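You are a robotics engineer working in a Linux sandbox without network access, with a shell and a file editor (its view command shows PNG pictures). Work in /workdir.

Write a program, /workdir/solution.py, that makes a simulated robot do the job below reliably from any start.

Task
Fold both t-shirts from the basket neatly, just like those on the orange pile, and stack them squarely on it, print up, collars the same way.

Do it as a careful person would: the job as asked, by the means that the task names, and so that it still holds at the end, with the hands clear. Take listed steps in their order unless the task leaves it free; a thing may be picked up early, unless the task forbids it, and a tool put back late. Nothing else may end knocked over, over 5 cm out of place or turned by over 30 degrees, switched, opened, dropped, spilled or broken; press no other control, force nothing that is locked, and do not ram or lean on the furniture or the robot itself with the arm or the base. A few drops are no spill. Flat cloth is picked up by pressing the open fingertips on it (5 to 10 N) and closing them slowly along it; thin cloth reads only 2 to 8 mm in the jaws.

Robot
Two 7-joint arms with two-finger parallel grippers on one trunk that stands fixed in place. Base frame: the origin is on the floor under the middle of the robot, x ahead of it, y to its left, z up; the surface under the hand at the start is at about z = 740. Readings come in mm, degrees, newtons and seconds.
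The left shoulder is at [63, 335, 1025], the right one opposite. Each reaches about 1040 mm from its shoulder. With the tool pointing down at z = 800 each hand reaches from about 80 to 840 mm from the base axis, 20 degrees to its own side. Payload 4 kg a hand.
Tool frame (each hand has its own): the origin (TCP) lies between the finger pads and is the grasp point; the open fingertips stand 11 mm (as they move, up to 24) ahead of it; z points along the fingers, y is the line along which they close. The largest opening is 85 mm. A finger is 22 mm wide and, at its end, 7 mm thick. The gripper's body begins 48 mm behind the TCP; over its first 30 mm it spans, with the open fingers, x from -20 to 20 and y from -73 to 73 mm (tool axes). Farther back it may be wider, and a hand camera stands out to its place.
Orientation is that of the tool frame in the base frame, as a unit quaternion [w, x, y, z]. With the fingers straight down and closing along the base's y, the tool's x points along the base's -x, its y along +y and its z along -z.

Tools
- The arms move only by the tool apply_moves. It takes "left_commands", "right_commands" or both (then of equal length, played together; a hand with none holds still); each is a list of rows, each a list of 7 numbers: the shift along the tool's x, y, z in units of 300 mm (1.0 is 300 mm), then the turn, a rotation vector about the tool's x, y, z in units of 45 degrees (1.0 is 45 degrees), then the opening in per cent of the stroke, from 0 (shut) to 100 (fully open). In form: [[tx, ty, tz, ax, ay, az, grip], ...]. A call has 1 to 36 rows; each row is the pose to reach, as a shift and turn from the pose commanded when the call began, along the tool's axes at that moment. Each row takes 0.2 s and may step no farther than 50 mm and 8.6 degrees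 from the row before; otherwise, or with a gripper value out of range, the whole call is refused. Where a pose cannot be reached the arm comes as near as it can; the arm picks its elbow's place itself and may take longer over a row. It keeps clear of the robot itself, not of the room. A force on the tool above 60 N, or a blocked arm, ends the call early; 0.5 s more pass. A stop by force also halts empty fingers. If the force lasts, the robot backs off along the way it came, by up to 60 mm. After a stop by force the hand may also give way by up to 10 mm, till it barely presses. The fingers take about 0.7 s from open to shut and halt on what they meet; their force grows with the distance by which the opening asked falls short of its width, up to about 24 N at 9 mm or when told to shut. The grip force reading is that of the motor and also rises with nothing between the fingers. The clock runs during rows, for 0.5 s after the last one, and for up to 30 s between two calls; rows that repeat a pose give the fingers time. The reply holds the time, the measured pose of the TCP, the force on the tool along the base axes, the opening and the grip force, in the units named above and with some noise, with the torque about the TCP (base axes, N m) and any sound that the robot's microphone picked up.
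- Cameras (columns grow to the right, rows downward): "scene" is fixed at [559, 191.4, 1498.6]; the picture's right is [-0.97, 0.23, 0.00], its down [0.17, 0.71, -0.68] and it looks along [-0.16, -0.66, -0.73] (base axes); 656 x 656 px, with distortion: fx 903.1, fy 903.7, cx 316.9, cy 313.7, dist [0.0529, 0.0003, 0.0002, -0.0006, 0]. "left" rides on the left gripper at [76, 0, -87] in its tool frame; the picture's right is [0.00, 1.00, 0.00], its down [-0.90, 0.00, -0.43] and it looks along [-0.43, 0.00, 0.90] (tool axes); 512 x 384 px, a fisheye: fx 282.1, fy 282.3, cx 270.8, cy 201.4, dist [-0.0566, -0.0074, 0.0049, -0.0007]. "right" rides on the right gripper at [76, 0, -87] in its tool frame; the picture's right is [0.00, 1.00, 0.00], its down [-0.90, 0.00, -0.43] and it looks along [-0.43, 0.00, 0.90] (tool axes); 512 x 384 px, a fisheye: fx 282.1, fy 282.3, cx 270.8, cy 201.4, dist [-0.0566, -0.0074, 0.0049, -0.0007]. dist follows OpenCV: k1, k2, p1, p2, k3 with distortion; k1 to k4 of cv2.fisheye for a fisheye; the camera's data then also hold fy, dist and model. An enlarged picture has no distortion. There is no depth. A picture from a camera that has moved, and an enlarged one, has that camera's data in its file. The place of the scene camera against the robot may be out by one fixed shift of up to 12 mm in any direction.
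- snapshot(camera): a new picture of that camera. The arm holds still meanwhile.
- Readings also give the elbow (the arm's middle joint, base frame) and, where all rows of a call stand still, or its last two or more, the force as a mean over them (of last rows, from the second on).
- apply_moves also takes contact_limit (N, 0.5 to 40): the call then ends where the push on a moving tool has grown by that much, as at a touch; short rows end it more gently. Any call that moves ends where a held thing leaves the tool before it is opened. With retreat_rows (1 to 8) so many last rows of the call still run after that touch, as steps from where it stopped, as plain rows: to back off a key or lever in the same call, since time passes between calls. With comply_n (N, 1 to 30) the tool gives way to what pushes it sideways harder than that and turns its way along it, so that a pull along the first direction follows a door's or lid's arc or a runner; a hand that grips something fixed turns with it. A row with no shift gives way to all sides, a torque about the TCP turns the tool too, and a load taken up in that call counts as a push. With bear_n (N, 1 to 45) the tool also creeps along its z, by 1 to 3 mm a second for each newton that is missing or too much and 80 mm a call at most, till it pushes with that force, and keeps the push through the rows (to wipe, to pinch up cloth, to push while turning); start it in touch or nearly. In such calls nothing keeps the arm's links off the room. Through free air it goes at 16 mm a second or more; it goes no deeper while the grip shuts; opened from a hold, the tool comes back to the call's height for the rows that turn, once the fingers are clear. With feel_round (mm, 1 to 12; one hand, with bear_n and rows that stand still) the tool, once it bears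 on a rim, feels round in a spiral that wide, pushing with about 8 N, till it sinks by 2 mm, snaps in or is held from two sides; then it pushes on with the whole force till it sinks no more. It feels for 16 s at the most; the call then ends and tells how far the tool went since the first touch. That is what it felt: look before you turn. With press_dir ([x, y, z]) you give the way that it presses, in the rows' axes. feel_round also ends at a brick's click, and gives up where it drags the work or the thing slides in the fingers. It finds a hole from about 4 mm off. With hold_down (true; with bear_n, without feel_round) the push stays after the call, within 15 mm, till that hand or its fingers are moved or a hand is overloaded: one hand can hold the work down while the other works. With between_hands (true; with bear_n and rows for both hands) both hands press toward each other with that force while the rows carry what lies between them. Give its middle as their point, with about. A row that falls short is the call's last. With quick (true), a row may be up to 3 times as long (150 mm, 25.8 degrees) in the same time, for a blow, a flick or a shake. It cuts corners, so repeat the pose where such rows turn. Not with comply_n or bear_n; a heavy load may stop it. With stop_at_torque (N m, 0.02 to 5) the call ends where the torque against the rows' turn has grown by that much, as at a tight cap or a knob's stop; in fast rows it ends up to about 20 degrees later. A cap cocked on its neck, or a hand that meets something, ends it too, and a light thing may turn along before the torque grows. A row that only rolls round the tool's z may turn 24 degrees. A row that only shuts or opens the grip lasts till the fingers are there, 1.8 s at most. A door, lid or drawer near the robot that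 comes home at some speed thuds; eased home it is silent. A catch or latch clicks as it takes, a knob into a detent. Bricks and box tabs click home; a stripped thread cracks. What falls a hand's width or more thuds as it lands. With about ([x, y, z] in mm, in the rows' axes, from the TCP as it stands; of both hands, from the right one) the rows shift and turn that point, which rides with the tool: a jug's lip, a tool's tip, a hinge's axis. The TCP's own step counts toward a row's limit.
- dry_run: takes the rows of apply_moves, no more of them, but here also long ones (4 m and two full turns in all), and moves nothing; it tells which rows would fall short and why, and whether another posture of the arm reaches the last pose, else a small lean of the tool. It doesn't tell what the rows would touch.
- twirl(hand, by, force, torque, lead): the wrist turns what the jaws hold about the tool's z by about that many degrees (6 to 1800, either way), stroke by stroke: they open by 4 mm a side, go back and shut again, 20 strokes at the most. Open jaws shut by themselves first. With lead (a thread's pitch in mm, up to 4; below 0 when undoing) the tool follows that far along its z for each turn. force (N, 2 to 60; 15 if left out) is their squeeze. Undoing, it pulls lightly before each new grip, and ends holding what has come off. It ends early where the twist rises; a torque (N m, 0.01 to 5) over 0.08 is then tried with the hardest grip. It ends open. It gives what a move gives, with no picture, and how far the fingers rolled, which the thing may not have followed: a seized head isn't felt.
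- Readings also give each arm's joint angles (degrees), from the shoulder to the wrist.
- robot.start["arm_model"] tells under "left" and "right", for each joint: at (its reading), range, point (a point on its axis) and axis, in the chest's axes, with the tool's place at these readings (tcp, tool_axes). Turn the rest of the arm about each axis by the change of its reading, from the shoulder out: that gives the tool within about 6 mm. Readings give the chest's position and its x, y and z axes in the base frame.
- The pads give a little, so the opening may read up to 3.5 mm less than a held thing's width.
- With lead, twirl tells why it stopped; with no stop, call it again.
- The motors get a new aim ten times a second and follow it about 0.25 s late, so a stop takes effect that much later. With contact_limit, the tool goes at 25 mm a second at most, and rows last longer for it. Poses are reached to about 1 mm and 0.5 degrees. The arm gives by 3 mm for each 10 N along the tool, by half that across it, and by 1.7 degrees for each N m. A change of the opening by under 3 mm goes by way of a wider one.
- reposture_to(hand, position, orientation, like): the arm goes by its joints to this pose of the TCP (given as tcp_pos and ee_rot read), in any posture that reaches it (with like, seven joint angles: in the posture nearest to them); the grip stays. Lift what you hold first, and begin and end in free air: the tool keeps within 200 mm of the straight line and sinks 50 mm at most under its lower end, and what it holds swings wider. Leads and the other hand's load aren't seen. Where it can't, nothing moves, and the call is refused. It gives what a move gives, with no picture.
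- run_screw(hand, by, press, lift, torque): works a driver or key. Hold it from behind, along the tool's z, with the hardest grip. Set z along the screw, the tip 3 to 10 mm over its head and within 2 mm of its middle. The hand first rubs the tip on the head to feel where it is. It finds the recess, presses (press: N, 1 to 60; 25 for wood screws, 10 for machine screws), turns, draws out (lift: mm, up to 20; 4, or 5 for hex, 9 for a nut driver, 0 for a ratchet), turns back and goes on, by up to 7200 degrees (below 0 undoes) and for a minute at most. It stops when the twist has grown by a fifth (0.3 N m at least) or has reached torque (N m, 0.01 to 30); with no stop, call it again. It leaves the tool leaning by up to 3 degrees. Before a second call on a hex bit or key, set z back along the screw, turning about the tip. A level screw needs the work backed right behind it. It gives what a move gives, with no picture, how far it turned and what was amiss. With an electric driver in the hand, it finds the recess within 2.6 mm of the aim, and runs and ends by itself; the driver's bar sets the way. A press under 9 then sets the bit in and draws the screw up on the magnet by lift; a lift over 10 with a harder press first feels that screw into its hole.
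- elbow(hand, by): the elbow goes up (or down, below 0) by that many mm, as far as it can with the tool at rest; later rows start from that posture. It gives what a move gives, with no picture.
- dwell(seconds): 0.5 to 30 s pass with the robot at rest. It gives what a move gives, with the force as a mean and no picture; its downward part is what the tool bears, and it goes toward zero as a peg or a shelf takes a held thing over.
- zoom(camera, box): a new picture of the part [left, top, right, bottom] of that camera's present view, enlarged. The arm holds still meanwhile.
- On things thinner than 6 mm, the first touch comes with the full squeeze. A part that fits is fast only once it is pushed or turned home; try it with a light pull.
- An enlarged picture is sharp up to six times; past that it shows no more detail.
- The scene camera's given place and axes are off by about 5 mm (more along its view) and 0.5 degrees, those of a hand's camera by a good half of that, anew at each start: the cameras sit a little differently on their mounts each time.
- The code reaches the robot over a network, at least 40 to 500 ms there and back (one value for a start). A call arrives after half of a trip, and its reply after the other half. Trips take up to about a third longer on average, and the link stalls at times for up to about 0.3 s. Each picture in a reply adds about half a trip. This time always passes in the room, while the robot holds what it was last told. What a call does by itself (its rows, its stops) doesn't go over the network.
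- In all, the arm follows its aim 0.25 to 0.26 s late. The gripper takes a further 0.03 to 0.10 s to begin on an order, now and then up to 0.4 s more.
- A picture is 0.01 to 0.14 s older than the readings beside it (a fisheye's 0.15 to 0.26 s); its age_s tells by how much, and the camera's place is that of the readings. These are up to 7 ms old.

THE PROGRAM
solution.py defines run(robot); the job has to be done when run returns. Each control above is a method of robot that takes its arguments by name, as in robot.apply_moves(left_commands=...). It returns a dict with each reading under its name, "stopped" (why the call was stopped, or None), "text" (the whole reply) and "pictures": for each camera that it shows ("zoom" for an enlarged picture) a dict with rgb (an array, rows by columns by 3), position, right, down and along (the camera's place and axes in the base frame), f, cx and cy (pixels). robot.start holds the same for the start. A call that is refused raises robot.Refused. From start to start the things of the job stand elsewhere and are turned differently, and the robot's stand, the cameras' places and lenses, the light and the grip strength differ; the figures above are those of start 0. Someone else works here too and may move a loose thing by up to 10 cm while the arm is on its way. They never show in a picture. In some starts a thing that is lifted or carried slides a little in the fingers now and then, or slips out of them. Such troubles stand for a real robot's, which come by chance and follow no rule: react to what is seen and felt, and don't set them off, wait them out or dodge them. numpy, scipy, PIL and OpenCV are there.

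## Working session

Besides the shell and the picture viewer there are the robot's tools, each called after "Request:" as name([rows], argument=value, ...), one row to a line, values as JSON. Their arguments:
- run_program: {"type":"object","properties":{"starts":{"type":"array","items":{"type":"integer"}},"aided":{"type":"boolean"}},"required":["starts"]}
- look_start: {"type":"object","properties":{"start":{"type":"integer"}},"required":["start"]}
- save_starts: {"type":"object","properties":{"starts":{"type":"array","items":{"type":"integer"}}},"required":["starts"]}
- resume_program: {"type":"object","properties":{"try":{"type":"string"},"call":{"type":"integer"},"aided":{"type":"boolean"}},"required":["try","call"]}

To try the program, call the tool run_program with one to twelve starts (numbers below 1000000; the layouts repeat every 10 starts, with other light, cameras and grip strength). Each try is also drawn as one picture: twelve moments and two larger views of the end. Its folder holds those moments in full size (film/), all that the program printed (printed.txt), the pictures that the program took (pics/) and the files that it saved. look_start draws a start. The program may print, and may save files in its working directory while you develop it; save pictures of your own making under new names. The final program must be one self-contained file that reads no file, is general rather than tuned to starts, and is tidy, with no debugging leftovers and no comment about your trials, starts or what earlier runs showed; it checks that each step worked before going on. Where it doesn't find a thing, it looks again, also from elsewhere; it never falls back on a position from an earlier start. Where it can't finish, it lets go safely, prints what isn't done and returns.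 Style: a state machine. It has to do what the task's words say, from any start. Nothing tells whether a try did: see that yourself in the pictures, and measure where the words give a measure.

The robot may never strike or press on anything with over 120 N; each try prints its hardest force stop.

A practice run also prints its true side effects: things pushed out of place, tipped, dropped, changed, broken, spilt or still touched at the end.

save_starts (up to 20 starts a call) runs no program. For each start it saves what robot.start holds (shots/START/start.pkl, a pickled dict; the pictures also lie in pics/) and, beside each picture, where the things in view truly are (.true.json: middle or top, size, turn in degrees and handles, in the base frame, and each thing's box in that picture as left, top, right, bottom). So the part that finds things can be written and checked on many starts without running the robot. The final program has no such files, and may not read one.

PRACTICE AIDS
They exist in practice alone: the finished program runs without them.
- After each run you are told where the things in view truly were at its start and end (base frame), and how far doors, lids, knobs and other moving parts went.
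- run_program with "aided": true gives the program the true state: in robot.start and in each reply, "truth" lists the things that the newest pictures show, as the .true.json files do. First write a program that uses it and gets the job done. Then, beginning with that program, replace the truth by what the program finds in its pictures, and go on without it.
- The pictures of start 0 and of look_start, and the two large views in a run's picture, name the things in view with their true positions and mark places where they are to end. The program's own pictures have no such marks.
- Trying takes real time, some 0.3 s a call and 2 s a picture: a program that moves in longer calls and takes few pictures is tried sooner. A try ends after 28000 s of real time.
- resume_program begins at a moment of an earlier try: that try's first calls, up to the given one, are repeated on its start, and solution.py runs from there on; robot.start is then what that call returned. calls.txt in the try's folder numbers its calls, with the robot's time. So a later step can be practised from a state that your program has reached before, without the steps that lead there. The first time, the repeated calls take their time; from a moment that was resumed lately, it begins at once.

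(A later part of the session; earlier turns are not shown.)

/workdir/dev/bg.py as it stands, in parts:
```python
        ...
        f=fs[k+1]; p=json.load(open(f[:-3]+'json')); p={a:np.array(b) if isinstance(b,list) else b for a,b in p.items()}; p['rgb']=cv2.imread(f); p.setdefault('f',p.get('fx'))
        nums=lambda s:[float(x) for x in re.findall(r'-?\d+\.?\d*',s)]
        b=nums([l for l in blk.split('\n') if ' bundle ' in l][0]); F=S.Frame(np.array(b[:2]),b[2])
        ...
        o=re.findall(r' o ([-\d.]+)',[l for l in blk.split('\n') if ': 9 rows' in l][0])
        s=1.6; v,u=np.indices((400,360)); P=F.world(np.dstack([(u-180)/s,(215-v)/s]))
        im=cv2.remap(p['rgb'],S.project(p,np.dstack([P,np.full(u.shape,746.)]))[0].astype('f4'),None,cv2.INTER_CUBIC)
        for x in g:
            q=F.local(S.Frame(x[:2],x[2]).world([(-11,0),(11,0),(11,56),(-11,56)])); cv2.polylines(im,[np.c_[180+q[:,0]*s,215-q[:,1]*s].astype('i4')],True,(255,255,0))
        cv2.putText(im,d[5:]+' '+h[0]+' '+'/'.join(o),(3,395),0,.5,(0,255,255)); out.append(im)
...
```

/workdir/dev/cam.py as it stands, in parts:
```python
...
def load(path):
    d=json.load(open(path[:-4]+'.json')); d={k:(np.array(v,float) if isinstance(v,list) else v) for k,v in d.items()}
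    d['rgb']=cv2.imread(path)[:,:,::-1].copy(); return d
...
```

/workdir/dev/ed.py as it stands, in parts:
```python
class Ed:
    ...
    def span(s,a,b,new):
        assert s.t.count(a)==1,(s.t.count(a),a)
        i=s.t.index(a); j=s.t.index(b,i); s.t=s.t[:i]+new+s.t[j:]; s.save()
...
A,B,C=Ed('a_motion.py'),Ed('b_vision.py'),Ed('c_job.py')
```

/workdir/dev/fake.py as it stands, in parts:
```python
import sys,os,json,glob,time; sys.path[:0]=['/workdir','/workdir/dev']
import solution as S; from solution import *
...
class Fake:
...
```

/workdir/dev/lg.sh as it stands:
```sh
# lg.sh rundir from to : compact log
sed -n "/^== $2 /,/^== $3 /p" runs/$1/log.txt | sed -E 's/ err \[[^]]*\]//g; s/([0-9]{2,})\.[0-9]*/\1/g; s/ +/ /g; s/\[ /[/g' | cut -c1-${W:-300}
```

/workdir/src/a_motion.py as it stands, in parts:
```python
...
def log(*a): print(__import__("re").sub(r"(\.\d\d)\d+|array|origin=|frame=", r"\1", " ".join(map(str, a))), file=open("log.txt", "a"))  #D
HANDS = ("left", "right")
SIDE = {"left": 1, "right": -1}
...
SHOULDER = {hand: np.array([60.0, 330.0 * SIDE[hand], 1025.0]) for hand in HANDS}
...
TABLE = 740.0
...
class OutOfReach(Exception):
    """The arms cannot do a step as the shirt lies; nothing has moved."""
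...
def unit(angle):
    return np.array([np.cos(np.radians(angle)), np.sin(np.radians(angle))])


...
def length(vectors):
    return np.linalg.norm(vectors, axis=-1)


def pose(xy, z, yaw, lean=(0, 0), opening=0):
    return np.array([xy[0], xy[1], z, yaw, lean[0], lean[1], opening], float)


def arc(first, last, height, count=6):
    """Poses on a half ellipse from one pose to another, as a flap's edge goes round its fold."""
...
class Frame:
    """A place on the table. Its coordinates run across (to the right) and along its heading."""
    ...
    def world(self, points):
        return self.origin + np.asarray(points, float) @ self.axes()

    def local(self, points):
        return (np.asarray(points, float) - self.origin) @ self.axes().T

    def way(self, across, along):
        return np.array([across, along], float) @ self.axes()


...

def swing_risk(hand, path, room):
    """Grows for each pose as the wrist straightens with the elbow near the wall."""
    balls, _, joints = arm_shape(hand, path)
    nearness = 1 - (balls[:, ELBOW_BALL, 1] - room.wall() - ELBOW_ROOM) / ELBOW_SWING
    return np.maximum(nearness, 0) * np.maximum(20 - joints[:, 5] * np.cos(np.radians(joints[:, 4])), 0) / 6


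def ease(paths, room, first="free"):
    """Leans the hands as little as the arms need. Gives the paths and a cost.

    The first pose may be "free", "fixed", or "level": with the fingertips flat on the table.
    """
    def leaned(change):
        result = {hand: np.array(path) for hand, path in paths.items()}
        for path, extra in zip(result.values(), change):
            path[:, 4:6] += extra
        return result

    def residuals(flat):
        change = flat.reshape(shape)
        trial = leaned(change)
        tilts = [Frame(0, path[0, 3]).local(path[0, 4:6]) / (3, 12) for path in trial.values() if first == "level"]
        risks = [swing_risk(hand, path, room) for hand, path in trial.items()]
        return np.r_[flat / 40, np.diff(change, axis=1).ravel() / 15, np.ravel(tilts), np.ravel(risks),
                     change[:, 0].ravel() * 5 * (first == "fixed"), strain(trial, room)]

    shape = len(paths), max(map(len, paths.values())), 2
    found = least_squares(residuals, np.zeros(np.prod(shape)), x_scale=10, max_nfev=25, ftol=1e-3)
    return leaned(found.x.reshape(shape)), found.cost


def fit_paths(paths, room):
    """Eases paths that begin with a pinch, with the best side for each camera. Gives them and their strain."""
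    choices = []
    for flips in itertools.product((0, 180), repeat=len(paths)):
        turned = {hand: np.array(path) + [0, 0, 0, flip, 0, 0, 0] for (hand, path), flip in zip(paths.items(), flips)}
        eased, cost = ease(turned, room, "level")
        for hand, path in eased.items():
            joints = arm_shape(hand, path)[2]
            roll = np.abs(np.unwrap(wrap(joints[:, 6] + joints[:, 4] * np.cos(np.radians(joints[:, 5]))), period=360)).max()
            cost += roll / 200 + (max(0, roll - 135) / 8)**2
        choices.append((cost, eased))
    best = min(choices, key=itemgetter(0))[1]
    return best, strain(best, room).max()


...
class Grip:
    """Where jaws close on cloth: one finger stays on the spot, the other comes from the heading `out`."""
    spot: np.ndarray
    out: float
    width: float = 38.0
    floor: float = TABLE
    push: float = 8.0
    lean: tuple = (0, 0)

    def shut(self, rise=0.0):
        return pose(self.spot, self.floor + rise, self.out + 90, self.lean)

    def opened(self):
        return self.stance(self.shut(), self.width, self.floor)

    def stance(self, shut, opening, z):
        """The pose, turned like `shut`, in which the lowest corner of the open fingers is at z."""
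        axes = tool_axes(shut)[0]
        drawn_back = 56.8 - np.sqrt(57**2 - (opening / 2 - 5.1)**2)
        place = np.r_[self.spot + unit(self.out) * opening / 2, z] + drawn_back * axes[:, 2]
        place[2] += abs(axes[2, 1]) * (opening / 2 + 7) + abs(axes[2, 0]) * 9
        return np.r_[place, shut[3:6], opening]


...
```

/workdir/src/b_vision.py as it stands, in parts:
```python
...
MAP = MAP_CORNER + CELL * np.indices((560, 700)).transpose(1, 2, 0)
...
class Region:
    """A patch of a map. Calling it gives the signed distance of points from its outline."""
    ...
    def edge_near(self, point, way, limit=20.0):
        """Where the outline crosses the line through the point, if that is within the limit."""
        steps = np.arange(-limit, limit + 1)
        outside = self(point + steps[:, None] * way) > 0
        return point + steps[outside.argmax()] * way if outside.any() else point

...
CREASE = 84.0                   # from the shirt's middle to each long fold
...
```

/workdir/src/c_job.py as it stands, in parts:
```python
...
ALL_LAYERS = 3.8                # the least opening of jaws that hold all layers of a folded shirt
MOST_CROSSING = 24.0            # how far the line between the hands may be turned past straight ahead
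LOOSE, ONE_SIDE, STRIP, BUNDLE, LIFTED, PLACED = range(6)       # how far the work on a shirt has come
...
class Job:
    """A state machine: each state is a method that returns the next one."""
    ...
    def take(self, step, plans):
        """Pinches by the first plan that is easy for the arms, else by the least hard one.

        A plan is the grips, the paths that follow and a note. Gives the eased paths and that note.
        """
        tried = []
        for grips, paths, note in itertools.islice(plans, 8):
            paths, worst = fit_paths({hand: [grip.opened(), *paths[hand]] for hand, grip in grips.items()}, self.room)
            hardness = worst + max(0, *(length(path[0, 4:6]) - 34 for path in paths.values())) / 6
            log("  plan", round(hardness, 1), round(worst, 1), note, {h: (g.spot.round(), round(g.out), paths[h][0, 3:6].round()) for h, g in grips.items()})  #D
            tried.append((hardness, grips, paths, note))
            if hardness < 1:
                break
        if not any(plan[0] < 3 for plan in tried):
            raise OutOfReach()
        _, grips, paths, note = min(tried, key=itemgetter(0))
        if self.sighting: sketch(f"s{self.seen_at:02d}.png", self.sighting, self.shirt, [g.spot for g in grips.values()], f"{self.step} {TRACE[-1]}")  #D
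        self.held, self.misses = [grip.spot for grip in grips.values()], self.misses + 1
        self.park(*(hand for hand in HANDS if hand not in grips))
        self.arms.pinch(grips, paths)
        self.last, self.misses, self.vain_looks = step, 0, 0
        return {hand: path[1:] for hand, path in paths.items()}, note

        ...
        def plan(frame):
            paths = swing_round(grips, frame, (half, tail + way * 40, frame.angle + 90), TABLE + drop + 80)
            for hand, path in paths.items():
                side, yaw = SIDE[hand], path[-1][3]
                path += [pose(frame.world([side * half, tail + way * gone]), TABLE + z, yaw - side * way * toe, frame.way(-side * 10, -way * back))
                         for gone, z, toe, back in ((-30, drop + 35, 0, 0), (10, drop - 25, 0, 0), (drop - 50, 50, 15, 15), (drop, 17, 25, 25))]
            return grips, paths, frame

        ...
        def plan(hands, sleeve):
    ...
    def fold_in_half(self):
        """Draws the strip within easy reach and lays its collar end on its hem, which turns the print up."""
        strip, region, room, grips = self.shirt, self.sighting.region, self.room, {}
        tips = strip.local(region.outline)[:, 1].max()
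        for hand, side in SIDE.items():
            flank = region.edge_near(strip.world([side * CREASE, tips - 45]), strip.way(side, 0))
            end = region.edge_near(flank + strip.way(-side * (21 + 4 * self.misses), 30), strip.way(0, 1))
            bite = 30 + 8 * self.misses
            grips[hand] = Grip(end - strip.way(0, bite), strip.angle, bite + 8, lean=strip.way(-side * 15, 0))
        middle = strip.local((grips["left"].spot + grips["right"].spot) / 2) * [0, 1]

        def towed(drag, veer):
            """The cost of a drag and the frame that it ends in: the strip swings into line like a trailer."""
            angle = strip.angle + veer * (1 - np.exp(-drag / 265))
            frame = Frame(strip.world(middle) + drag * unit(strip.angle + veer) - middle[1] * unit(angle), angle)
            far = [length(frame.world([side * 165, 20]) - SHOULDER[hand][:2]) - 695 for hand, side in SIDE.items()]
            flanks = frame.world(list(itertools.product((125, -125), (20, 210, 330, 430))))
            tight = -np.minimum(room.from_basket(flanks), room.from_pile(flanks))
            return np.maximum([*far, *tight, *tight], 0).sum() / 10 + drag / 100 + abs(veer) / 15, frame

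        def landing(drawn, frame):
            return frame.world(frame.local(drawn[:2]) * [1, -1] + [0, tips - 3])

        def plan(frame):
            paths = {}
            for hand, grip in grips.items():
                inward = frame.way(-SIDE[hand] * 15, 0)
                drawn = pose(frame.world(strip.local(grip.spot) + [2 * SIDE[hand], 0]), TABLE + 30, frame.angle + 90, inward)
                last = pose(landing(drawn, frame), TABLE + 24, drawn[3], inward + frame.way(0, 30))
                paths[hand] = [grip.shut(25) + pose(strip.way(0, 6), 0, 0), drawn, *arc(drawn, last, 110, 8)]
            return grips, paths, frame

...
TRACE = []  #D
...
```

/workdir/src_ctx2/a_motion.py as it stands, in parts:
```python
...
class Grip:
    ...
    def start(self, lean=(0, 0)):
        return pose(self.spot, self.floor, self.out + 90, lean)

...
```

View /workdir/view/a.png

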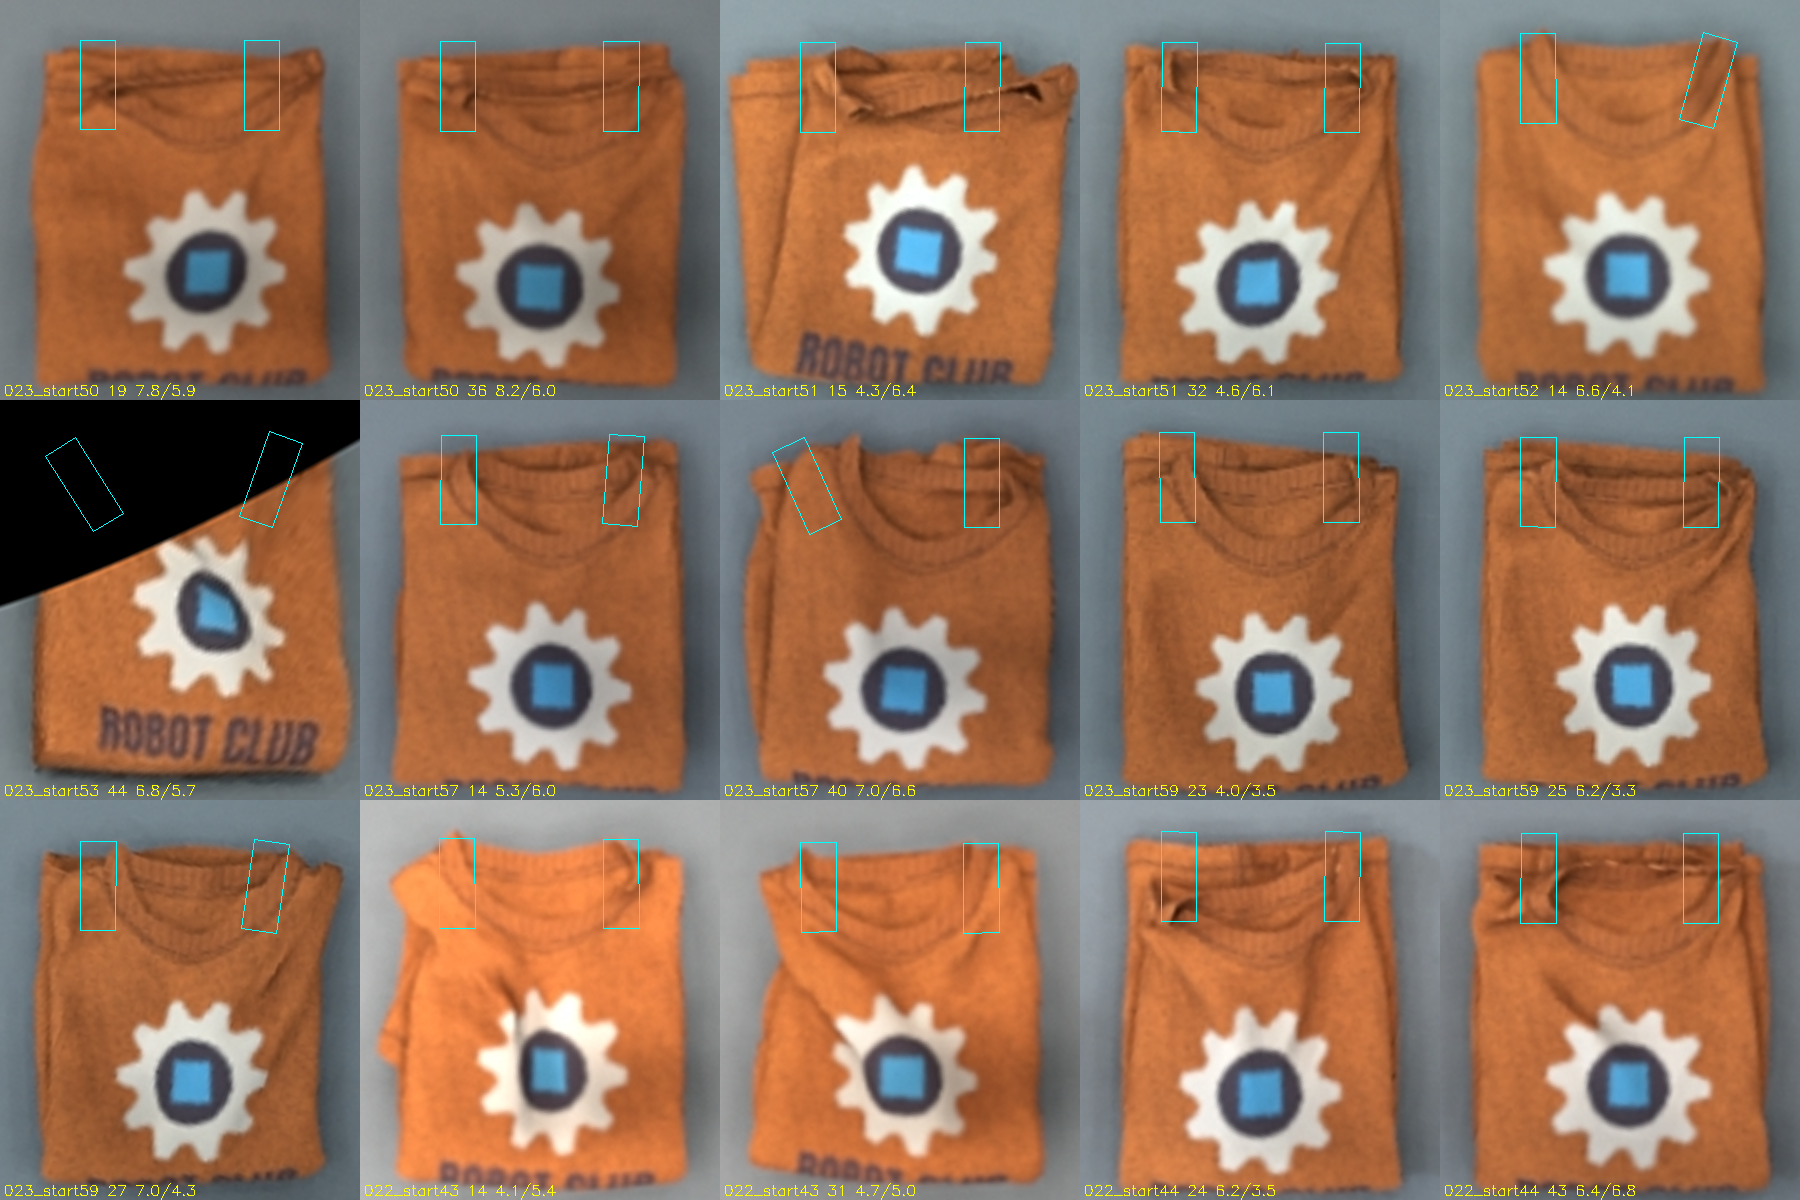

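```bash
cd /workdir && W=300 sh dev/lg.sh 023_start59 21 24 | cut -c1-250; grep -m2 "basket\|pile" runs/023_start59/log.txt; awk '$2>520 && $2<620' runs/023_start59/calls.txt | tr '\n' ';'; cat mk.sh build.py
```

```text
== 21 fold_in_half t=486 real=2410
 plan 0.3 0.3 Frame(([664, 80]), angle=194) {'left': (([403, 78]), 194, ([464, 6., -24])), 'right': (([428, -51]), 194, ([464, -5., 18]))}
 495: travel 9.3s/6 left [385 72 877 464 5.7 -23 38 ] [23 17 0. 125 -42 30 -91] [24, 16, 1.8, 124, -42, 30, -90] 
 502: travel 7.5s/5 right [409 -55 876 464 -4.6 18 38 ] [24 25 0. 107 -26 47 98] [22, 25, -2.9, 106, -23, 46, 95] 
 504: 3 rows 1.2s/1 | l [384 73 808 464 5.8 -24 ] o 37 F [0.3 -0.9 0.2] E [249 285 1396] d0 | r [409 -55 808 464 -4.6 18] o 38 F [0.8 0.6 0.2] E [274 -252 1377] d3
 506: 2 rows 2.9s/8 | l [383 72 751 464 5.9 -23] o 37 F [0.4 0.2 1. ] E [351 369 1324] d-19 | r [410 -56 748 464 -4.5 18] o 38 F [0.4 0.4 1.2] E [322 -250 1345] d-5
 508: 3 rows 1.2s/7 | l [386 72 746 464 6.2 -23] o 38 F [0.1 1.3 7.9] E [360 376 1312] d-1 | r [410 -55 744 464 -4.2 18] o 38 F [0.1 -1.2 6.5] E [325 -251 1340] d-3
 510: 9 rows 2.4s/20 | l [403 78 752 464 5.7 -23] o 1.9 F [0.3 -0.6 -0.4] E [335 339 1342] d2 | r [427 -50 753 464 -4.5 18] o 3.1 F [-0.4 -0.1 -0.4] E [322 -245 1343] d-2
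 514: 15 rows 4.2s/37 | l [504 106 869 464 -14 -27] o 1.9 F [-0.2 0.6 -0.1] E [333 268 1342] d25 | r [542 -25 867 464 -19 16] o 3.1 F [0.1 0.3 -1.5] E [376 -233 1281] d-2
 glance 0.85 [-10 2.4] -5.29
 517: 6 rows 2.3s/16 | l [609 120 763 464 -24 -26] o 1.9 F [-0.5 -0.5 1.2] E [454 274 1162] d-2 | r [644 -9.9 763 464 -12 18] o 3.1 F [-0.1 -0.7 0.8] E [439 -220 1170] d-2
 520: 8 rows 3.3s/23 | l [659 134 865 464 -15 -27] o 85 F [0.6 0.3 -0.5] E [438 297 1210] d1 | r [694 -6.2 878 464 -3.5 21] o 84 F [-0.3 0.4 0. ] E [418 -227 1224] d6
== 22 inspect t=520 real=2543
 526: travel 6.3s/5 left [533 379 1090 0. 15 0. 85 ] [-7. 11 0. 84 -2. 70 8.] [-6.7, 10, 1.0, 84, -2.2, 70, 8.2] 
 534: travel 8.1s/7 right [471 54 1090 0. 14 0. 85 ] [49 27 0. 60 11 84 -50] [49, 27, 0.2, 59, 10, 84, -49] 
 536: travel 2.1s/2 right [751 54 1090 0. 34 7. 85 ] [34 46 0. 36 14 66 -36] [34, 46, 2.6, 35, 11, 66, -35] 
 basket 2.76 Frame(([618, -318]), angle=0)
 540: travel 3.3s/3 left [751 365 1090 0. 22 0. 85 ] [-4. 37 0. 45 -1. 75 4.] [-3.1, 37, 1.6, 44, -2.5, 75, 4.2] 
== 23 stack t=540 real=2567
 544: travel 4.2s/4 right [430 -278 1050 0. 10 0. 85] [9. 1. 0. 101 2. 68 -10] [10, 0.8, 1.8, 101, 1.4, 67, -9.2] 
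 546: travel 2.5s/3 left [533 379 1090 0. 15 0. 85 ] [-7. 11 0. 84 -2. 70 8.] [-6.8, 10, 0.9, 84, -2.3, 70, 8.1] 
 550: travel 3.3s/3 left [563 62 1060 0. 15 0. 85 ] [33 26 0. 68 8. 73 -34] [31, 25, -1.6, 68, 9.1, 73, -34] 
 bundle (Frame(([583, 64]), angle=4.53), ([167, 211]), ([536, 52])) 6.67
 plan 0.2 0.2 Frame(([466, 353]), angle=16) {'left': (([637, 120]), 5, ([95, 2., -20])), 'right': (([645, 18]), 5, ([275, -2., 21]))}
 557: travel 7.0s/5 left [664 120 873 94 1.6 -20 56 ] [9. 48 0. 65 -22 64 -94] [9.0, 47, 0.6, 64, -22, 64, -93] 
 562: travel 5.3s/5 right [672 21 874 274 -1.6 21 56 ] [20 58 0. 44 -21 73 -100] [20, 57, 1.9, 43, -22, 73, -99] 
 563: 3 rows 1.2s/1 | l [665 120 804 94 1.6 -20] o 56 F [0.4 0.4 0. ] E [392 285 1278] d-0 | r [671 22 805 274 -1.6 21] o 55 F [-0.9 0.8 -0.3] E [407 -206 1227] d-1
 566: 2 rows 2.9s/13 | l [665 119 748 94 1.6 -20] o 56 F [0.1 0.8 1.6] E [414 283 1252] d-1 | r [672 23 749 274 -1.6 21] o 55 F [0.5 0.4 2.7] E [419 -199 1202] d2
 567: 3 rows 1.3s/17 | l [665 118 745 94 1.3 -20] o 56 F [-2.1 0.8 9.7] E [412 285 1249] d1 | r [672 23 747 274 -1.7 21] o 56 F [-0.5 -0.2 10] E [420 -200 1200] d1
 570: 9 rows 2.4s/38 | l [636 118 753 94 1.5 -20] o 4.0 F [1.8 -0.6 0.7] E [394 283 1272] d-3 | r [644 18 753 274 -1.5 21] o 3.5 F [-0.2 1.2 2.1] E [404 -208 1229] d-3
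 573: 8 rows 2.8s/27 | l [667 127 873 94 1.6 -20] o 85 F [0.2 0.3 0.2] E [372 286 1305] d-2 | r [676 13 872 274 -1.7 21] o 85 F [-0.1 1.4 -0.6] E [398 -216 1250] d-1
== 24 inspect t=573 real=2688
  basket 2.73 Frame(([ 616., -322.]), angle=0)
  pile [(Frame(([558.3, 379.9]), angle=16.20), ([173.8, 203.2]), ([528., 372.]))]
202 520.3 s apply_moves;203 526.6 s reposture_to;204 526.7 s snapshot;205 534.7 s reposture_to;206 534.9 s snapshot;207 536.8 s reposture_to;208 536.9 s snapshot;209 540.1 s reposture_to;210 540.2 s snapshot;211 544.3 s reposture_to;212 546.8 s reposture_to;213 546.9 s snapshot;214 550.1 s reposture_to;215 550.2 s snapshot;216 557.1 s reposture_to;217 562.4 s reposture_to;218 563.6 s apply_moves;219 566.5 s apply_moves;220 567.8 s apply_moves;221 570.2 s apply_moves;222 573.0 s apply_moves;223 578.8 s reposture_to;224 578.9 s snapshot;225 582.3 s reposture_to;226 582.4 s snapshot;227 584.3 s reposture_to;228 584.5 s snapshot;229 587.5 s reposture_to;230 587.6 s snapshot;231 591.7 s reposture_to;232 594.2 s reposture_to;233 594.3 s snapshot;234 597.3 s reposture_to;235 597.4 s snapshot;236 603.8 s reposture_to;237 609.1 s reposture_to;238 610.4 s apply_moves;239 613.3 s apply_moves;240 614.5 s apply_moves;241 616.9 s apply_moves;242 619.8 s apply_moves;#!/bin/sh
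cd /workdir && python3 build.py "$@" src/a_motion.py src/b_vision.py src/c_job.py
#!/usr/bin/env python3
"""build.py [--final] parts..."""
import sys,re
final='--final' in sys.argv
parts=[a for a in sys.argv[1:] if not a.startswith('--')]
t='\n'.join(open(p).read() for p in parts)
if final: t='\n'.join(l for l in t.split('\n') if not l.rstrip().endswith('#D'))
open('/workdir/solution.py','w').write(t); compile(t,'s','exec')
```

```bash
cd /workdir && python3 -c "
import pickle; m=pickle.load(open('shots/5/start.pkl','rb'))['arm_model']['left']; print(m['range'])"; W=200 sh dev/lg.sh 023_start53 42 43 | grep plan; W=200 sh dev/lg.sh 023_start52 12 13 | grep plan; grep -h -B1 "fold_in_half" runs/023_start53/log.txt | head -3;  awk '$2>275 && $2<310' runs/023_start53/calls.txt | tr '\n' ';'; grep -m3 "basket\|pile" runs/023_start53/log.txt; cat dev/drift.py | head -30
```

```text
[[-175.0, 175.0], [-126.0, 126.0], [-175.0, 175.0], [2.0, 145.0], [-175.0, 175.0], [-117.0, 117.0], [-175.0, 175.0]]
 plan 1.6 1.6 Frame(([691, -40]), angle=178) {'left': (([523, 60]), 166, ([436, -3., -2.])), 'right': (([493, -56]), 166, ([256, 8., 31]))}
 plan 1.5 1.5 Frame(([720, -44]), angle=177) {'left': (([523, 60]), 166, ([436, -2., -2.])), 'right': (([493, -56]), 166, ([256, 8., 32]))}
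 plan 1.6 1.6 Frame(([662, -37]), angle=179) {'left': (([523, 60]), 166, ([436, -3., -2.])), 'right': (([493, -56]), 166, ([256, 8., 31]))}
 plan 1.7 1.7 Frame(([632, -35]), angle=180) {'left': (([523, 60]), 166, ([436, -3., -3.])), 'right': (([493, -56]), 166, ([256, 8., 31]))}
 plan 1.6 1.6 Frame(([749, -49]), angle=175) {'left': (([523, 60]), 166, ([436, -3., -2.])), 'right': (([493, -56]), 166, ([256, 8., 31]))}
 plan 1.5 1.5 Frame(([778, -55]), angle=173) {'left': (([523, 60]), 166, ([436, -2., -2.])), 'right': (([493, -56]), 166, ([256, 8., 32]))}
 plan 1.5 1.5 Frame(([806, -62]), angle=171) {'left': (([523, 60]), 166, ([436, -2., -2.])), 'right': (([493, -56]), 166, ([256, 8., 32]))}
 plan 1.5 1.5 Frame(([833, -71]), angle=169) {'left': (([523, 60]), 166, ([436, -2., -2.])), 'right': (([493, -56]), 166, ([256, 8., 32]))}
 plan 1.3 1.1 Frame(([646, 79]), angle=200) {'left': (([407, 53]), 201, ([291, 10, -34])), 'right': (([441, -55]), 201, ([291, -6., 16]))}
 plan 1.3 1.1 Frame(([675, 87]), angle=198) {'left': (([407, 53]), 201, ([291, 10, -34])), 'right': (([441, -55]), 201, ([291, -6., 16]))}
 plan 1.3 1.1 Frame(([618, 68]), angle=200) {'left': (([407, 53]), 201, ([291, 10, -34])), 'right': (([441, -55]), 201, ([291, -6., 16]))}
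 plan 1.3 1.1 Frame(([590 , 58]), angle=200) {'left': (([407, 53]), 201, ([291, 10, -34])), 'right': (([441, -55]), 201, ([291, -6., 16]))}
 plan 1.3 1.2 Frame(([561, 47]), angle=200) {'left': (([407, 53]), 201, ([291, 10, -33])), 'right': (([441, -55]), 201, ([291, -7., 16]))}
 plan 0.3 0.3 Frame(([705, 95]), angle=196) {'left': (([407, 53]), 201, ([471, 7., -20])), 'right': (([441, -55]), 201, ([291, -5., 15]))}
  strip Frame(([667.4, -53.2]), angle=165.05) [171.2 426.3] 0.96
== 12 fold_in_half t=299 real=1281
--
98 279.2 s apply_moves;99 282.5 s apply_moves;100 287.5 s reposture_to;101 287.9 s snapshot;102 292.1 s reposture_to;103 292.4 s snapshot;104 295.1 s reposture_to;105 295.4 s snapshot;106 298.6 s reposture_to;107 298.9 s snapshot;108 307.3 s reposture_to;  basket 2.14 Frame(([ 516., -418.]), angle=0)
  pile [(Frame(([426.7, 189.8]), angle=-2.08), ([179.1, 209.4]), ([392., 190.]))]
  basket 3.2 Frame(([ 518., -418.]), angle=0)
import sys,re,glob; sys.path[:0]=['/workdir']
from solution import *
from collections import defaultdict
D=defaultdict(list); Q=defaultdict(list)
for d in sys.argv[1:]:
    st=''
    for l in open(d+'/log.txt'):
        if l.startswith('=='): st=l.split()[2]; k=l.split()[1]
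        for m in re.finditer(r'\| ([lr]) \[([^\]]*)\] err .*? E \[([^\]]*)\]',l):
            h={'l':'left','r':'right'}[m[1]]; p=np.r_[np.array(m[2].split(),float),0]; e=np.array(m[3].split(),float)
            b,_,q=arm_shape(h,p); D[st].append((length(b[0,16]-e),d[-2:],k,h[0])); Q[st].append((abs(q[0,5]),d[-2:],k,h[0]))
for s in D: print(s,len(D[s]),'drift',np.percentile([x[0] for x in D[s]],[50,90]),[(round(x[0]),*x[1:]) for x in sorted(D[s])[-3:]],'q6',[(round(x[0]),*x[1:]) for x in sorted(Q[s])[:3]], np.percentile([x[0] for x in Q[s]],[5,20]))
```

```bash
cd /workdir && cp -r src src_ctx6 && cat > dev/half.py <<'E'
import sys,re,glob,os; sys.path[:0]=['/workdir','/workdir/dev']
from fake import *
S.Job.let_go=orig; S.Job.glance=lambda *a:None; S.sketch=lambda *a,**k:None; S.log=lambda *a:None
ik0=Fake.ik
def ik(s,h,p,R):
    e=ik0(s,h,p,R); s.__dict__.setdefault('T',{'left':[],'right':[]})[h].append(np.r_[s.q[h],e]); return e
Fake.ik=ik
cases=[]
for d in sorted(glob.glob('/workdir/runs/02[23]_start*')):
    L=open(d+'/log.txt').read().split('\n')
    for i,l in enumerate(L):
        if 'fold_in_half' in l and 'strip' in L[i-1]:
            v=[float(x) for x in re.findall(r'-?\d+\.?\d*',L[i-1])]
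            if not cases or length(np.subtract(v[:2],cases[-1][2][:2]))>6: cases.append((d[-2:],l.split()[1],v))
k=int(sys.argv[1])
for n,st,v in cases[k::2]:
    f=Fake(int(n[1]),0); j=Job(f); j.room.basket,j.room.pile,j.room.edge=f.B,f.P,f.edge+14; j.seen_at=j.step=0; S.TRACE.append('')
    F=Frame(np.array(v[:2]),v[2]); j.shirt=F=Frame(F.world([0,-215]),F.angle); q=F.local(MAP)
    class Si: region=Region((abs(q[...,0])<v[3]/2-float(os.environ.get('NARROW',4)))&(q[...,1]>0)&(q[...,1]<430-np.maximum(abs(q[...,0])-55,0)*.55))
    j.sighting=Si; take=j.take; note=[]
    def tk(*a): r=take(*a); note.append(r); return r
    j.take=tk
    try: j.fold_in_half()
    except Exception as e: print(n,st,repr(e)); continue
    P,fr=note[0]; o=f'{n}:{st:2} hem {F.origin.round()} {F.angle:.0f} -> {fr.origin.round()} {fr.angle:.0f}'
    for h in HANDS:
        T=np.array(f.T[h]); o+=f' | {P[h][0,3:6].round()} q3 {abs(T[:,2]).max():3.0f} q5 {abs(T[:,4]).max():3.0f} q6 {T[:,5].min():3.0f} q7 {abs(T[:,6]).max():3.0f} Ez {T[:,9].min():4.0f}'
    print(o.replace('.',''),round(f.gap),flush=True)
E
cat > dev/half.sh <<'E'
export OMP_NUM_THREADS=1; python3 dev/half.py 0 >/tmp/h0 & python3 dev/half.py 1 >/tmp/h1; wait; sort /tmp/h0 /tmp/h1
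E
time sh dev/half.sh
```

```text
42:12 hem [813 138] 205 -> [773 119] 205 | [295  14 -29] q3  11 q5 144 q6 -85 q7 133 Ez 1149 | [295  -7  16] q3   8 q5  23 q6  35 q7 168 Ez 1159 142
42:31 hem [795 129] 200 -> [700  88] 196 | [470   6 -18] q3  24 q5  44 q6  -4 q7 133 Ez 1149 | [290  -5  14] q3   9 q5  30 q6  21 q7 168 Ez 1167 142
43:12 hem [881 -97] 167 -> [842 -80] 171 | [437  -2  -9] q3   8 q5  17 q6  33 q7 133 Ez 1146 | [257   6  24] q3  22 q5  69 q6   9 q7 168 Ez 1156 246
43:29 hem [881 -77] 170 -> [694 -39] 179 | [440  -2 -12] q3  11 q5  26 q6  11 q7 133 Ez 1159 | [260   2  23] q3  17 q5  58 q6  13 q7 168 Ez 1159 246
44:22 hem [757  99] 203 -> [716  81] 203 | [293   9 -29] q3  80 q5 139 q6 -89 q7 229 Ez 1055 | [293  -8  21] q3  11 q5  35 q6  28 q7 168 Ez 1165 193
44:41 hem [776  99] 199 -> [677  64] 199 | [289   8 -22] q3  79 q5 141 q6 -94 q7 229 Ez 1058 | [289  -8  24] q3  15 q5  44 q6  25 q7 168 Ez 1163 193
45:18 hem [683 -25] 197 -> [668 -29] 197 | [287   9 -27] q3  81 q5 139 q6 -89 q7 226 Ez 1044 | [287  -9  22] q3  11 q5  42 q6  19 q7 168 Ez 1159 271
45:35 hem [661 -18] 195 -> [646 -22] 195 | [285   6 -19] q3  33 q5  12 q6  -4 q7 133 Ez 1120 | [285 -13  26] q3   8 q5  51 q6  28 q7 168 Ez 1153 275
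46:25 hem [721  31] 188 -> [706  29] 188 | [458   3 -17] q3  23 q5  38 q6  -5 q7 133 Ez 1155 | [278  -2  17] q3  19 q5  47 q6   6 q7 168 Ez 1165 245
46:42 hem [695  26] 191 -> [680  23] 191 | [281   3 -21] q3  27 q5  38 q6 -12 q7 133 Ez 1140 | [281  -8  28] q3  13 q5  73 q6  22 q7 168 Ez 1156 245
48:20 hem [799  52] 197 -> [699  22] 197 | [287   6 -21] q3  18 q5  41 q6  -2 q7 133 Ez 1142 | [287  -7  25] q3  11 q5  49 q6  26 q7 168 Ez 1164 244
48:41 hem [777  63] 206 -> [547 -47] 206 | [296  14 -28] q3  63 q5  70 q6 -42 q7 133 Ez 1146 | [296 -16  16] q3   4 q5  25 q6  33 q7 168 Ez 1135 215
50:17 hem [752 -49] 184 -> [737 -50] 184 | [454   2 -17] q3  14 q5  31 q6   6 q7 133 Ez 1157 | [274  -1  17] q3  19 q5  47 q6   7 q7 168 Ez 1166 295
50:34 hem [732 -67] 180 -> [717 -67] 180 | [450   1 -20] q3  24 q5  47 q6  -1 q7 133 Ez 1158 | [270  -2  16] q3  17 q5  42 q6   6 q7 168 Ez 1163 295
51:12 hem [807  54] 201 -> [681   5] 201 | [291  10 -26] q3  80 q5 140 q6 -90 q7 225 Ez 1045 | [291  -7  20] q3  12 q5  36 q6  26 q7 168 Ez 1166 227
51:30 hem [800  67] 198 -> [672  25] 198 | [288   7 -22] q3  24 q5  49 q6  -9 q7 133 Ez 1135 | [288  -9  27] q3  11 q5  51 q6  26 q7 168 Ez 1161 241
52:12 hem [802 138] 201 -> [648  80] 201 | [291   7 -25] q3  79 q5 144 q6 -98 q7 229 Ez 1056 | [291 -10  22] q3  22 q5  39 q6  24 q7 168 Ez 1160 136
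52:29 hem [795 149] 202 -> [700 106] 198 | [472   7 -17] q3  20 q5  38 q6  -2 q7 133 Ez 1148 | [292  -6  16] q3   9 q5  33 q6  22 q7 168 Ez 1166 142
53:12 hem [ 875 -109] 165 -> [810 -80] 171 | [435  -3  -9] q3   7 q5  17 q6  31 q7 133 Ez 1153 | [255   7  24] q3  29 q5  75 q6   3 q7 168 Ez 1158 243
53:39 hem [876 -89] 166 -> [837 -72] 170 | [436  -2  -2] q3  10 q5  12 q6  34 q7 133 Ez 1149 | [256   8  30] q3  17 q5 102 q6  16 q7 168 Ez 1155 246
57:12 hem [834 -11] 171 -> [676  22] 179 | [441  -4 -14] q3  13 q5  36 q6  13 q7 133 Ez 1158 | [261   3  20] q3  24 q5  44 q6   3 q7 168 Ez 1156 188
59:21 hem [800 115] 194 -> [669  82] 194 | [464   2 -17] q3  19 q5  44 q6   2 q7 133 Ez 1144 | [284  -6  20] q3  16 q5  42 q6  18 q7 168 Ez 1164 143
real	2m13.259s
user	4m9.681s
sys	0m0.145s
```

```bash
cd /workdir && sed -i 's/s=1.6; v,u=np.indices((400,360)); P=F.world(np.dstack(\[(u-180)\/s,(215-v)\/s\]))/s=1.3; v,u=np.indices((200,280)); P=F.world(np.dstack([(u-140)\/s,(175-v)\/s]))/; s/180+q\[:,0\]\*s,215-q/140+q[:,0]*s,175-q/; s/(3,395)/(3,12)/; s/^N=5/N=6/' dev/bg.py && python3 dev/bg.py runs/020_start* runs/021_start* runs/022_start4[2568]
```

```text
(no output)
```

View /workdir/view/a.png

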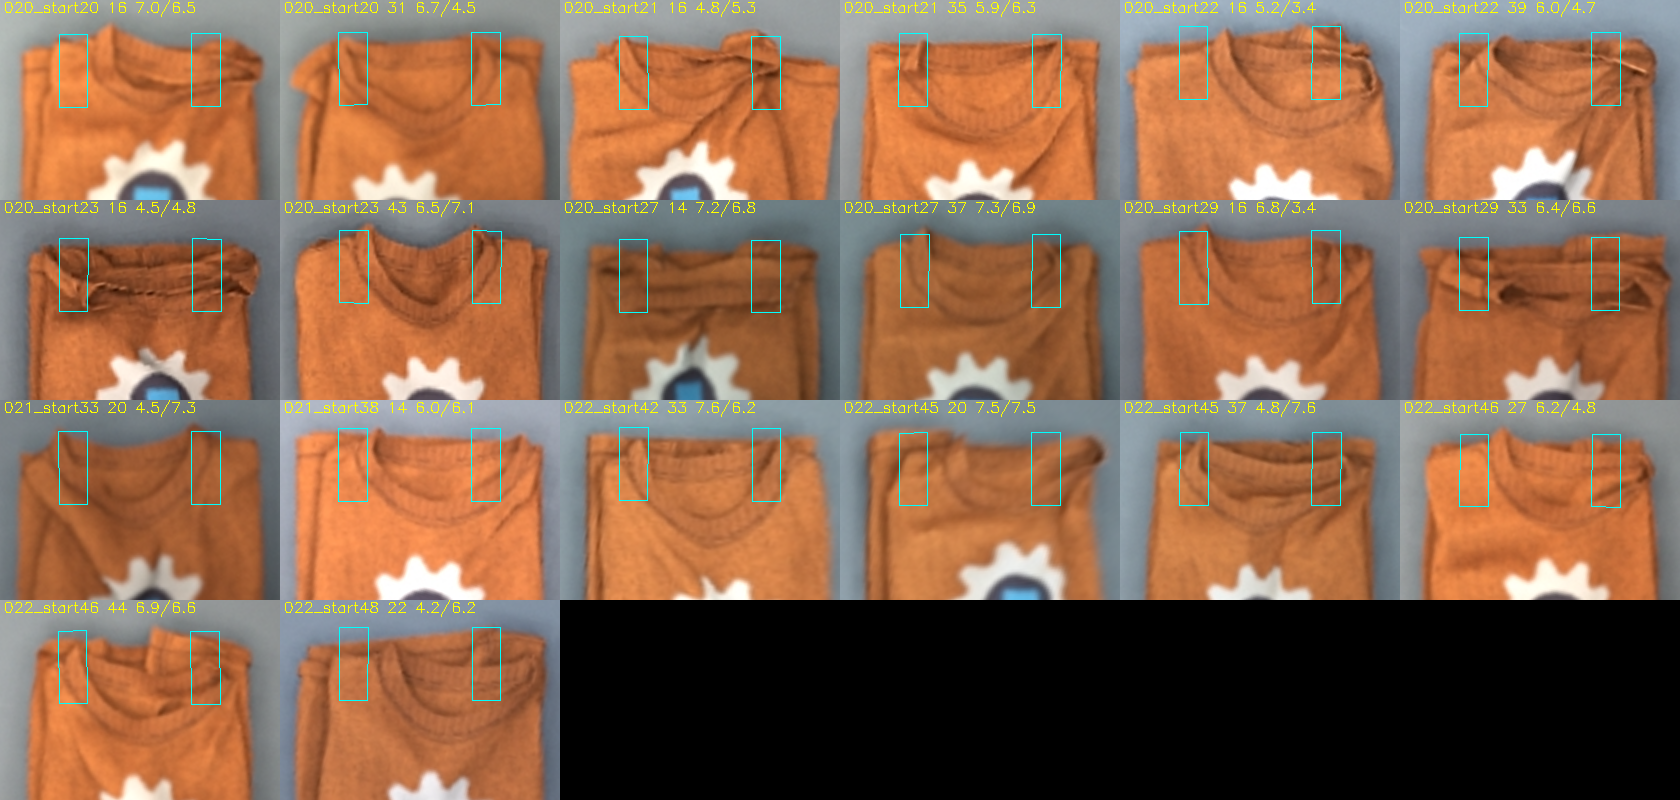

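```bash
cd /workdir && cat dev/ed.py && PYTHONPATH=dev python3 - <<'E'
from ed import *
A('''    The first pose may be "free", "fixed", or "level": with the fingertips flat on the table.''','''    The first pose may be "free", "fixed", or "level": with both fingertips kept on the table.''')
A('''        tilts = [Frame(0, path[0, 3]).local(path[0, 4:6]) / (3, 12) for path in trial.values() if first == "level"]
''','''        tilts = [(extra[0] @ unit(path[0, 3] - 90) / 3, path[0, 4:6] @ unit(path[0, 3]) / 12)
                 for path, extra in zip(trial.values(), change) if first == "level"]
''')
A('''    """Where jaws close on cloth: one finger stays on the spot, the other comes from the heading `out`."""''','''    """Where jaws close on cloth: one finger stays on the spot, the other comes from the heading `out`.

    The hand tilts by `dip`, so that this finger scrapes along the table while the first stands on the cloth.
    """''')
A('''    lean: tuple = (0, 0)

    def shut(self, rise=0.0):
        return pose(self.spot, self.floor + rise, self.out + 90, self.lean)''','''    lean: tuple = (0, 0)
    dip: float = 1.5

    def shut(self, rise=0.0):
        return pose(self.spot, self.floor + rise, self.out + 90, self.lean - self.dip * unit(self.out))''')
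A('''def swing_risk(hand, path, room):''','''def wrist_bend(joints):
    """How far the wrist is bent in the plane of the arm; near zero, the elbow swings aside."""
    return joints[:, 5] * np.cos(np.radians(joints[:, 4]))


def swing_risk(hand, path, room):''')
A('np.maximum(20 - joints[:, 5] * np.cos(np.radians(joints[:, 4])), 0) / 6','np.maximum(20 - wrist_bend(joints), 0) / 6')
A('''            cost += roll / 200 + (max(0, roll - 135) / 8)**2''','''            cost += roll / 200 + (max(0, roll - 135) / 8)**2 + (min(0, wrist_bend(joints)[0] - 5) / 8)**2''')
C('''            tried.append((hardness, grips, paths, note))
            if hardness < 1:
                break
        if not any(plan[0] < 3 for plan in tried):
            raise OutOfReach()''','''            if hardness < 3:
                tried.append((hardness + 0.3 * rank, grips, paths, note))
            if hardness < 1:
                break
        if not tried:
            raise OutOfReach()''')
C('for grips, paths, note in itertools.islice(plans, 8):','for rank, (grips, paths, note) in zip(range(8), plans):')
C('"""Pinches by the first plan that is easy for the arms, else by the least hard one.','"""Pinches by the first of the plans, unless a later one is much easier for the arms.')
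C.span('''            flank = region.edge_near(strip.world([side * CREASE, tips - 45])''','''        middle = strip.local((grips''','''            flank = region.edge_near(strip.world([side * CREASE, tips - 45]), strip.way(side, 0))
            end = region.edge_near(flank + strip.way(-side * (P("flank", 12) + 4 * self.misses), 30), strip.way(0, 1))
            bite, out = P("bite", 30) + 8 * self.misses, strip.angle - side * P("toe", 15)
            grips[hand] = Grip(end - bite * unit(out), out, bite + 10, lean=15 * unit(out + side * 90), dip=P("dip", 4))
''')
C('''- SHOULDER[hand][:2]) - 695 for hand, side in SIDE.items()]''','''- SHOULDER[hand][:2]) - 650 for hand, side in SIDE.items()]
            near = max(room.edge + 30 - frame.world([0, tips / 2])[0], NEAREST - frame.world(middle)[0])''')
C('np.maximum([*far, *tight, *tight], 0)','np.maximum([*far, *2 * tight, 4 * near], 0)')
C('''                inward = frame.way(-SIDE[hand] * 15, 0)
                drawn = pose(frame.world(strip.local(grip.spot) + [2 * SIDE[hand], 0]), TABLE + 30, frame.angle + 90, inward)
                last = pose(landing(drawn, frame), TABLE + 24, drawn[3], inward + frame.way(0, 30))
                paths[hand] = [grip.shut(25) + pose(strip.way(0, 6), 0, 0), drawn, *arc(drawn, last, 110, 8)]''','''                first, side = grip.shut(25) + pose(strip.way(0, 6), 0, 0), SIDE[hand]
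                drawn = pose(frame.world(strip.local(grip.spot) + [2 * side, 0]), TABLE + 30,
                             first[3] + frame.angle - strip.angle, frame.way(-side * 15, 20))
                last = pose(landing(drawn, frame), TABLE + 24, drawn[3], frame.way(-side * 15, P("back", 38)))
                paths[hand] = [first, drawn, *arc(drawn, last, 110, 8)]''')
C('''MOST_CROSSING =''','''NEAREST = 230.0                 # the least x to which the hands draw a shirt
P = lambda name, value: PARAMS.get(name, value); PARAMS = {}  #D
MOST_CROSSING =''')
E
grep -n "middle = strip.local" -B3 -A2 src/c_job.py; ./mk.sh; sed -i 's/T=np.array(f.T\[h\]);/T=np.array(f.T[h][4:]);/' dev/half.py; sh dev/half.sh
```

```text
class Ed:
    def __init__(s,p): s.p='/workdir/src/'+p; s.t=open(s.p).read()
    def __call__(s,a,b):
        assert s.t.count(a)==1,(s.t.count(a),a)
        s.t=s.t.replace(a,b); s.save()
    def span(s,a,b,new):
        assert s.t.count(a)==1,(s.t.count(a),a)
        i=s.t.index(a); j=s.t.index(b,i); s.t=s.t[:i]+new+s.t[j:]; s.save()
    def save(s): open(s.p,'w').write(s.t)
A,B,C=Ed('a_motion.py'),Ed('b_vision.py'),Ed('c_job.py')
405-            end = region.edge_near(flank + strip.way(-side * (P("flank", 12) + 4 * self.misses), 30), strip.way(0, 1))
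406-            bite, out = P("bite", 30) + 8 * self.misses, strip.angle - side * P("toe", 15)
407-            grips[hand] = Grip(end - bite * unit(out), out, bite + 10, lean=15 * unit(out + side * 90), dip=P("dip", 4))
408:        middle = strip.local((grips["left"].spot + grips["right"].spot) / 2) * [0, 1]
409-
410-        def towed(drag, veer):
42:12 hem [813 138] 205 -> [609  43] 205 | [460   7 -15] q3  29 q5  29 q6   9 q7 123 Ez 1135 | [310  -6  14] q3   3 q5  21 q6  35 q7  70 Ez 1166 142
42:31 hem [795 129] 200 -> [612  62] 200 | [455   6 -15] q3  30 q5  32 q6   6 q7 114 Ez 1125 | [305  -5  16] q3   5 q5  25 q6  29 q7  75 Ez 1164 142
43:12 hem [881 -97] 167 -> [667 -46] 177 | [422   0  -6] q3  14 q5  16 q6  38 q7  99 Ez 1154 | [272   4  26] q3  15 q5  64 q6  19 q7  83 Ez 1151 246
43:29 hem [881 -77] 170 -> [694 -40] 179 | [425   1  -6] q3  15 q5  15 q6  35 q7 101 Ez 1154 | [275   3  27] q3  12 q5  62 q6  22 q7  81 Ez 1157 246
44:22 hem [757  99] 203 -> [605  35] 203 | [458   7 -16] q3  34 q5  24 q6   3 q7 130 Ez 1125 | [308  -6  17] q3   6 q5  28 q6  27 q7  70 Ez 1163 193
44:41 hem [776  99] 199 -> [620  45] 199 | [454   6 -15] q3  29 q5  28 q6   5 q7 119 Ez 1131 | [304  -5  16] q3   6 q5  26 q6  25 q7  74 Ez 1164 193
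45:18 hem [683 -25] 197 -> [640 -38] 197 | [272   7 -22] q3  35 q5  23 q6  -8 q7  76 Ez 1114 | [302  -9  23] q3  10 q5  44 q6  20 q7  63 Ez 1153 279
45:35 hem [661 -18] 195 -> [646 -22] 195 | [270   6 -15] q3  44 q5   5 q6   7 q7  75 Ez 1106 | [300 -12  27] q3   9 q5  50 q6  26 q7  66 Ez 1152 274
46:25 hem [721  31] 188 -> [677  24] 188 | [443   3 -16] q3  20 q5  28 q6  -0 q7 106 Ez 1145 | [293  -2  16] q3  15 q5  37 q6   8 q7  81 Ez 1163 245
46:42 hem [695  26] 191 -> [651  17] 191 | [446   4 -17] q3  28 q5  25 q6  -4 q7 118 Ez 1133 | [296  -4  17] q3  16 q5  42 q6   8 q7  78 Ez 1162 245
48:20 hem [799  52] 197 -> [641   5] 197 | [452   5 -16] q3  25 q5  27 q6  11 q7 119 Ez 1129 | [302  -4  16] q3   5 q5  26 q6  26 q7  73 Ez 1165 244
48:41 hem [777  63] 206 -> [628  -9] 206 | [461   8 -16] q3  33 q5  19 q6  10 q7 141 Ez 1116 | [311  -8  16] q3   6 q5  25 q6  32 q7  66 Ez 1169 244
50:17 hem [752 -49] 184 -> [677 -54] 184 | [439   2 -16] q3  17 q5  26 q6   9 q7 106 Ez 1149 | [289  -0  16] q3  15 q5  39 q6   8 q7  78 Ez 1160 295
50:34 hem [732 -67] 180 -> [687 -67] 180 | [435   0 -19] q3  17 q5  38 q6   5 q7  91 Ez 1155 | [285  -0  15] q3  15 q5  34 q6   6 q7  81 Ez 1159 295
51:12 hem [807  54] 201 -> [625 -17] 201 | [276   8 -21] q3  36 q5  34 q6   4 q7  79 Ez 1109 | [306  -9  22] q3   4 q5  30 q6  38 q7  64 Ez 1158 244
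51:30 hem [800  67] 198 -> [644  16] 198 | [453   6 -17] q3  27 q5  29 q6   9 q7 118 Ez 1126 | [303  -5  17] q3   5 q5  27 q6  28 q7  74 Ez 1166 244
52:12 hem [802 138] 201 -> [620  69] 201 | [456   6 -16] q3  30 q5  33 q6   6 q7 112 Ez 1124 | [306  -5  16] q3   4 q5  24 q6  31 q7  76 Ez 1165 142
52:29 hem [795 149] 202 -> [613  78] 202 | [457   6 -16] q3  32 q5  33 q6   5 q7 113 Ez 1128 | [307  -6  16] q3   4 q5  25 q6  31 q7  76 Ez 1165 142
53 39 OutOfReach()
53:12 hem [ 875 -109] 165 -> [666 -51] 179 | [420  -0  -6] q3  14 q5  17 q6  37 q7 101 Ez 1153 | [270   5  26] q3  17 q5  68 q6  16 q7  81 Ez 1153 246
57:12 hem [834 -11] 171 -> [676  21] 179 | [426   0  -9] q3  13 q5  19 q6  24 q7  88 Ez 1155 | [276   2  24] q3  19 q5  57 q6  11 q7  87 Ez 1153 188
59:21 hem [800 115] 194 -> [640  74] 194 | [449   4 -17] q3  25 q5  38 q6   6 q7  96 Ez 1130 | [299  -4  17] q3   6 q5  28 q6  25 q7  81 Ez 1164 143
```

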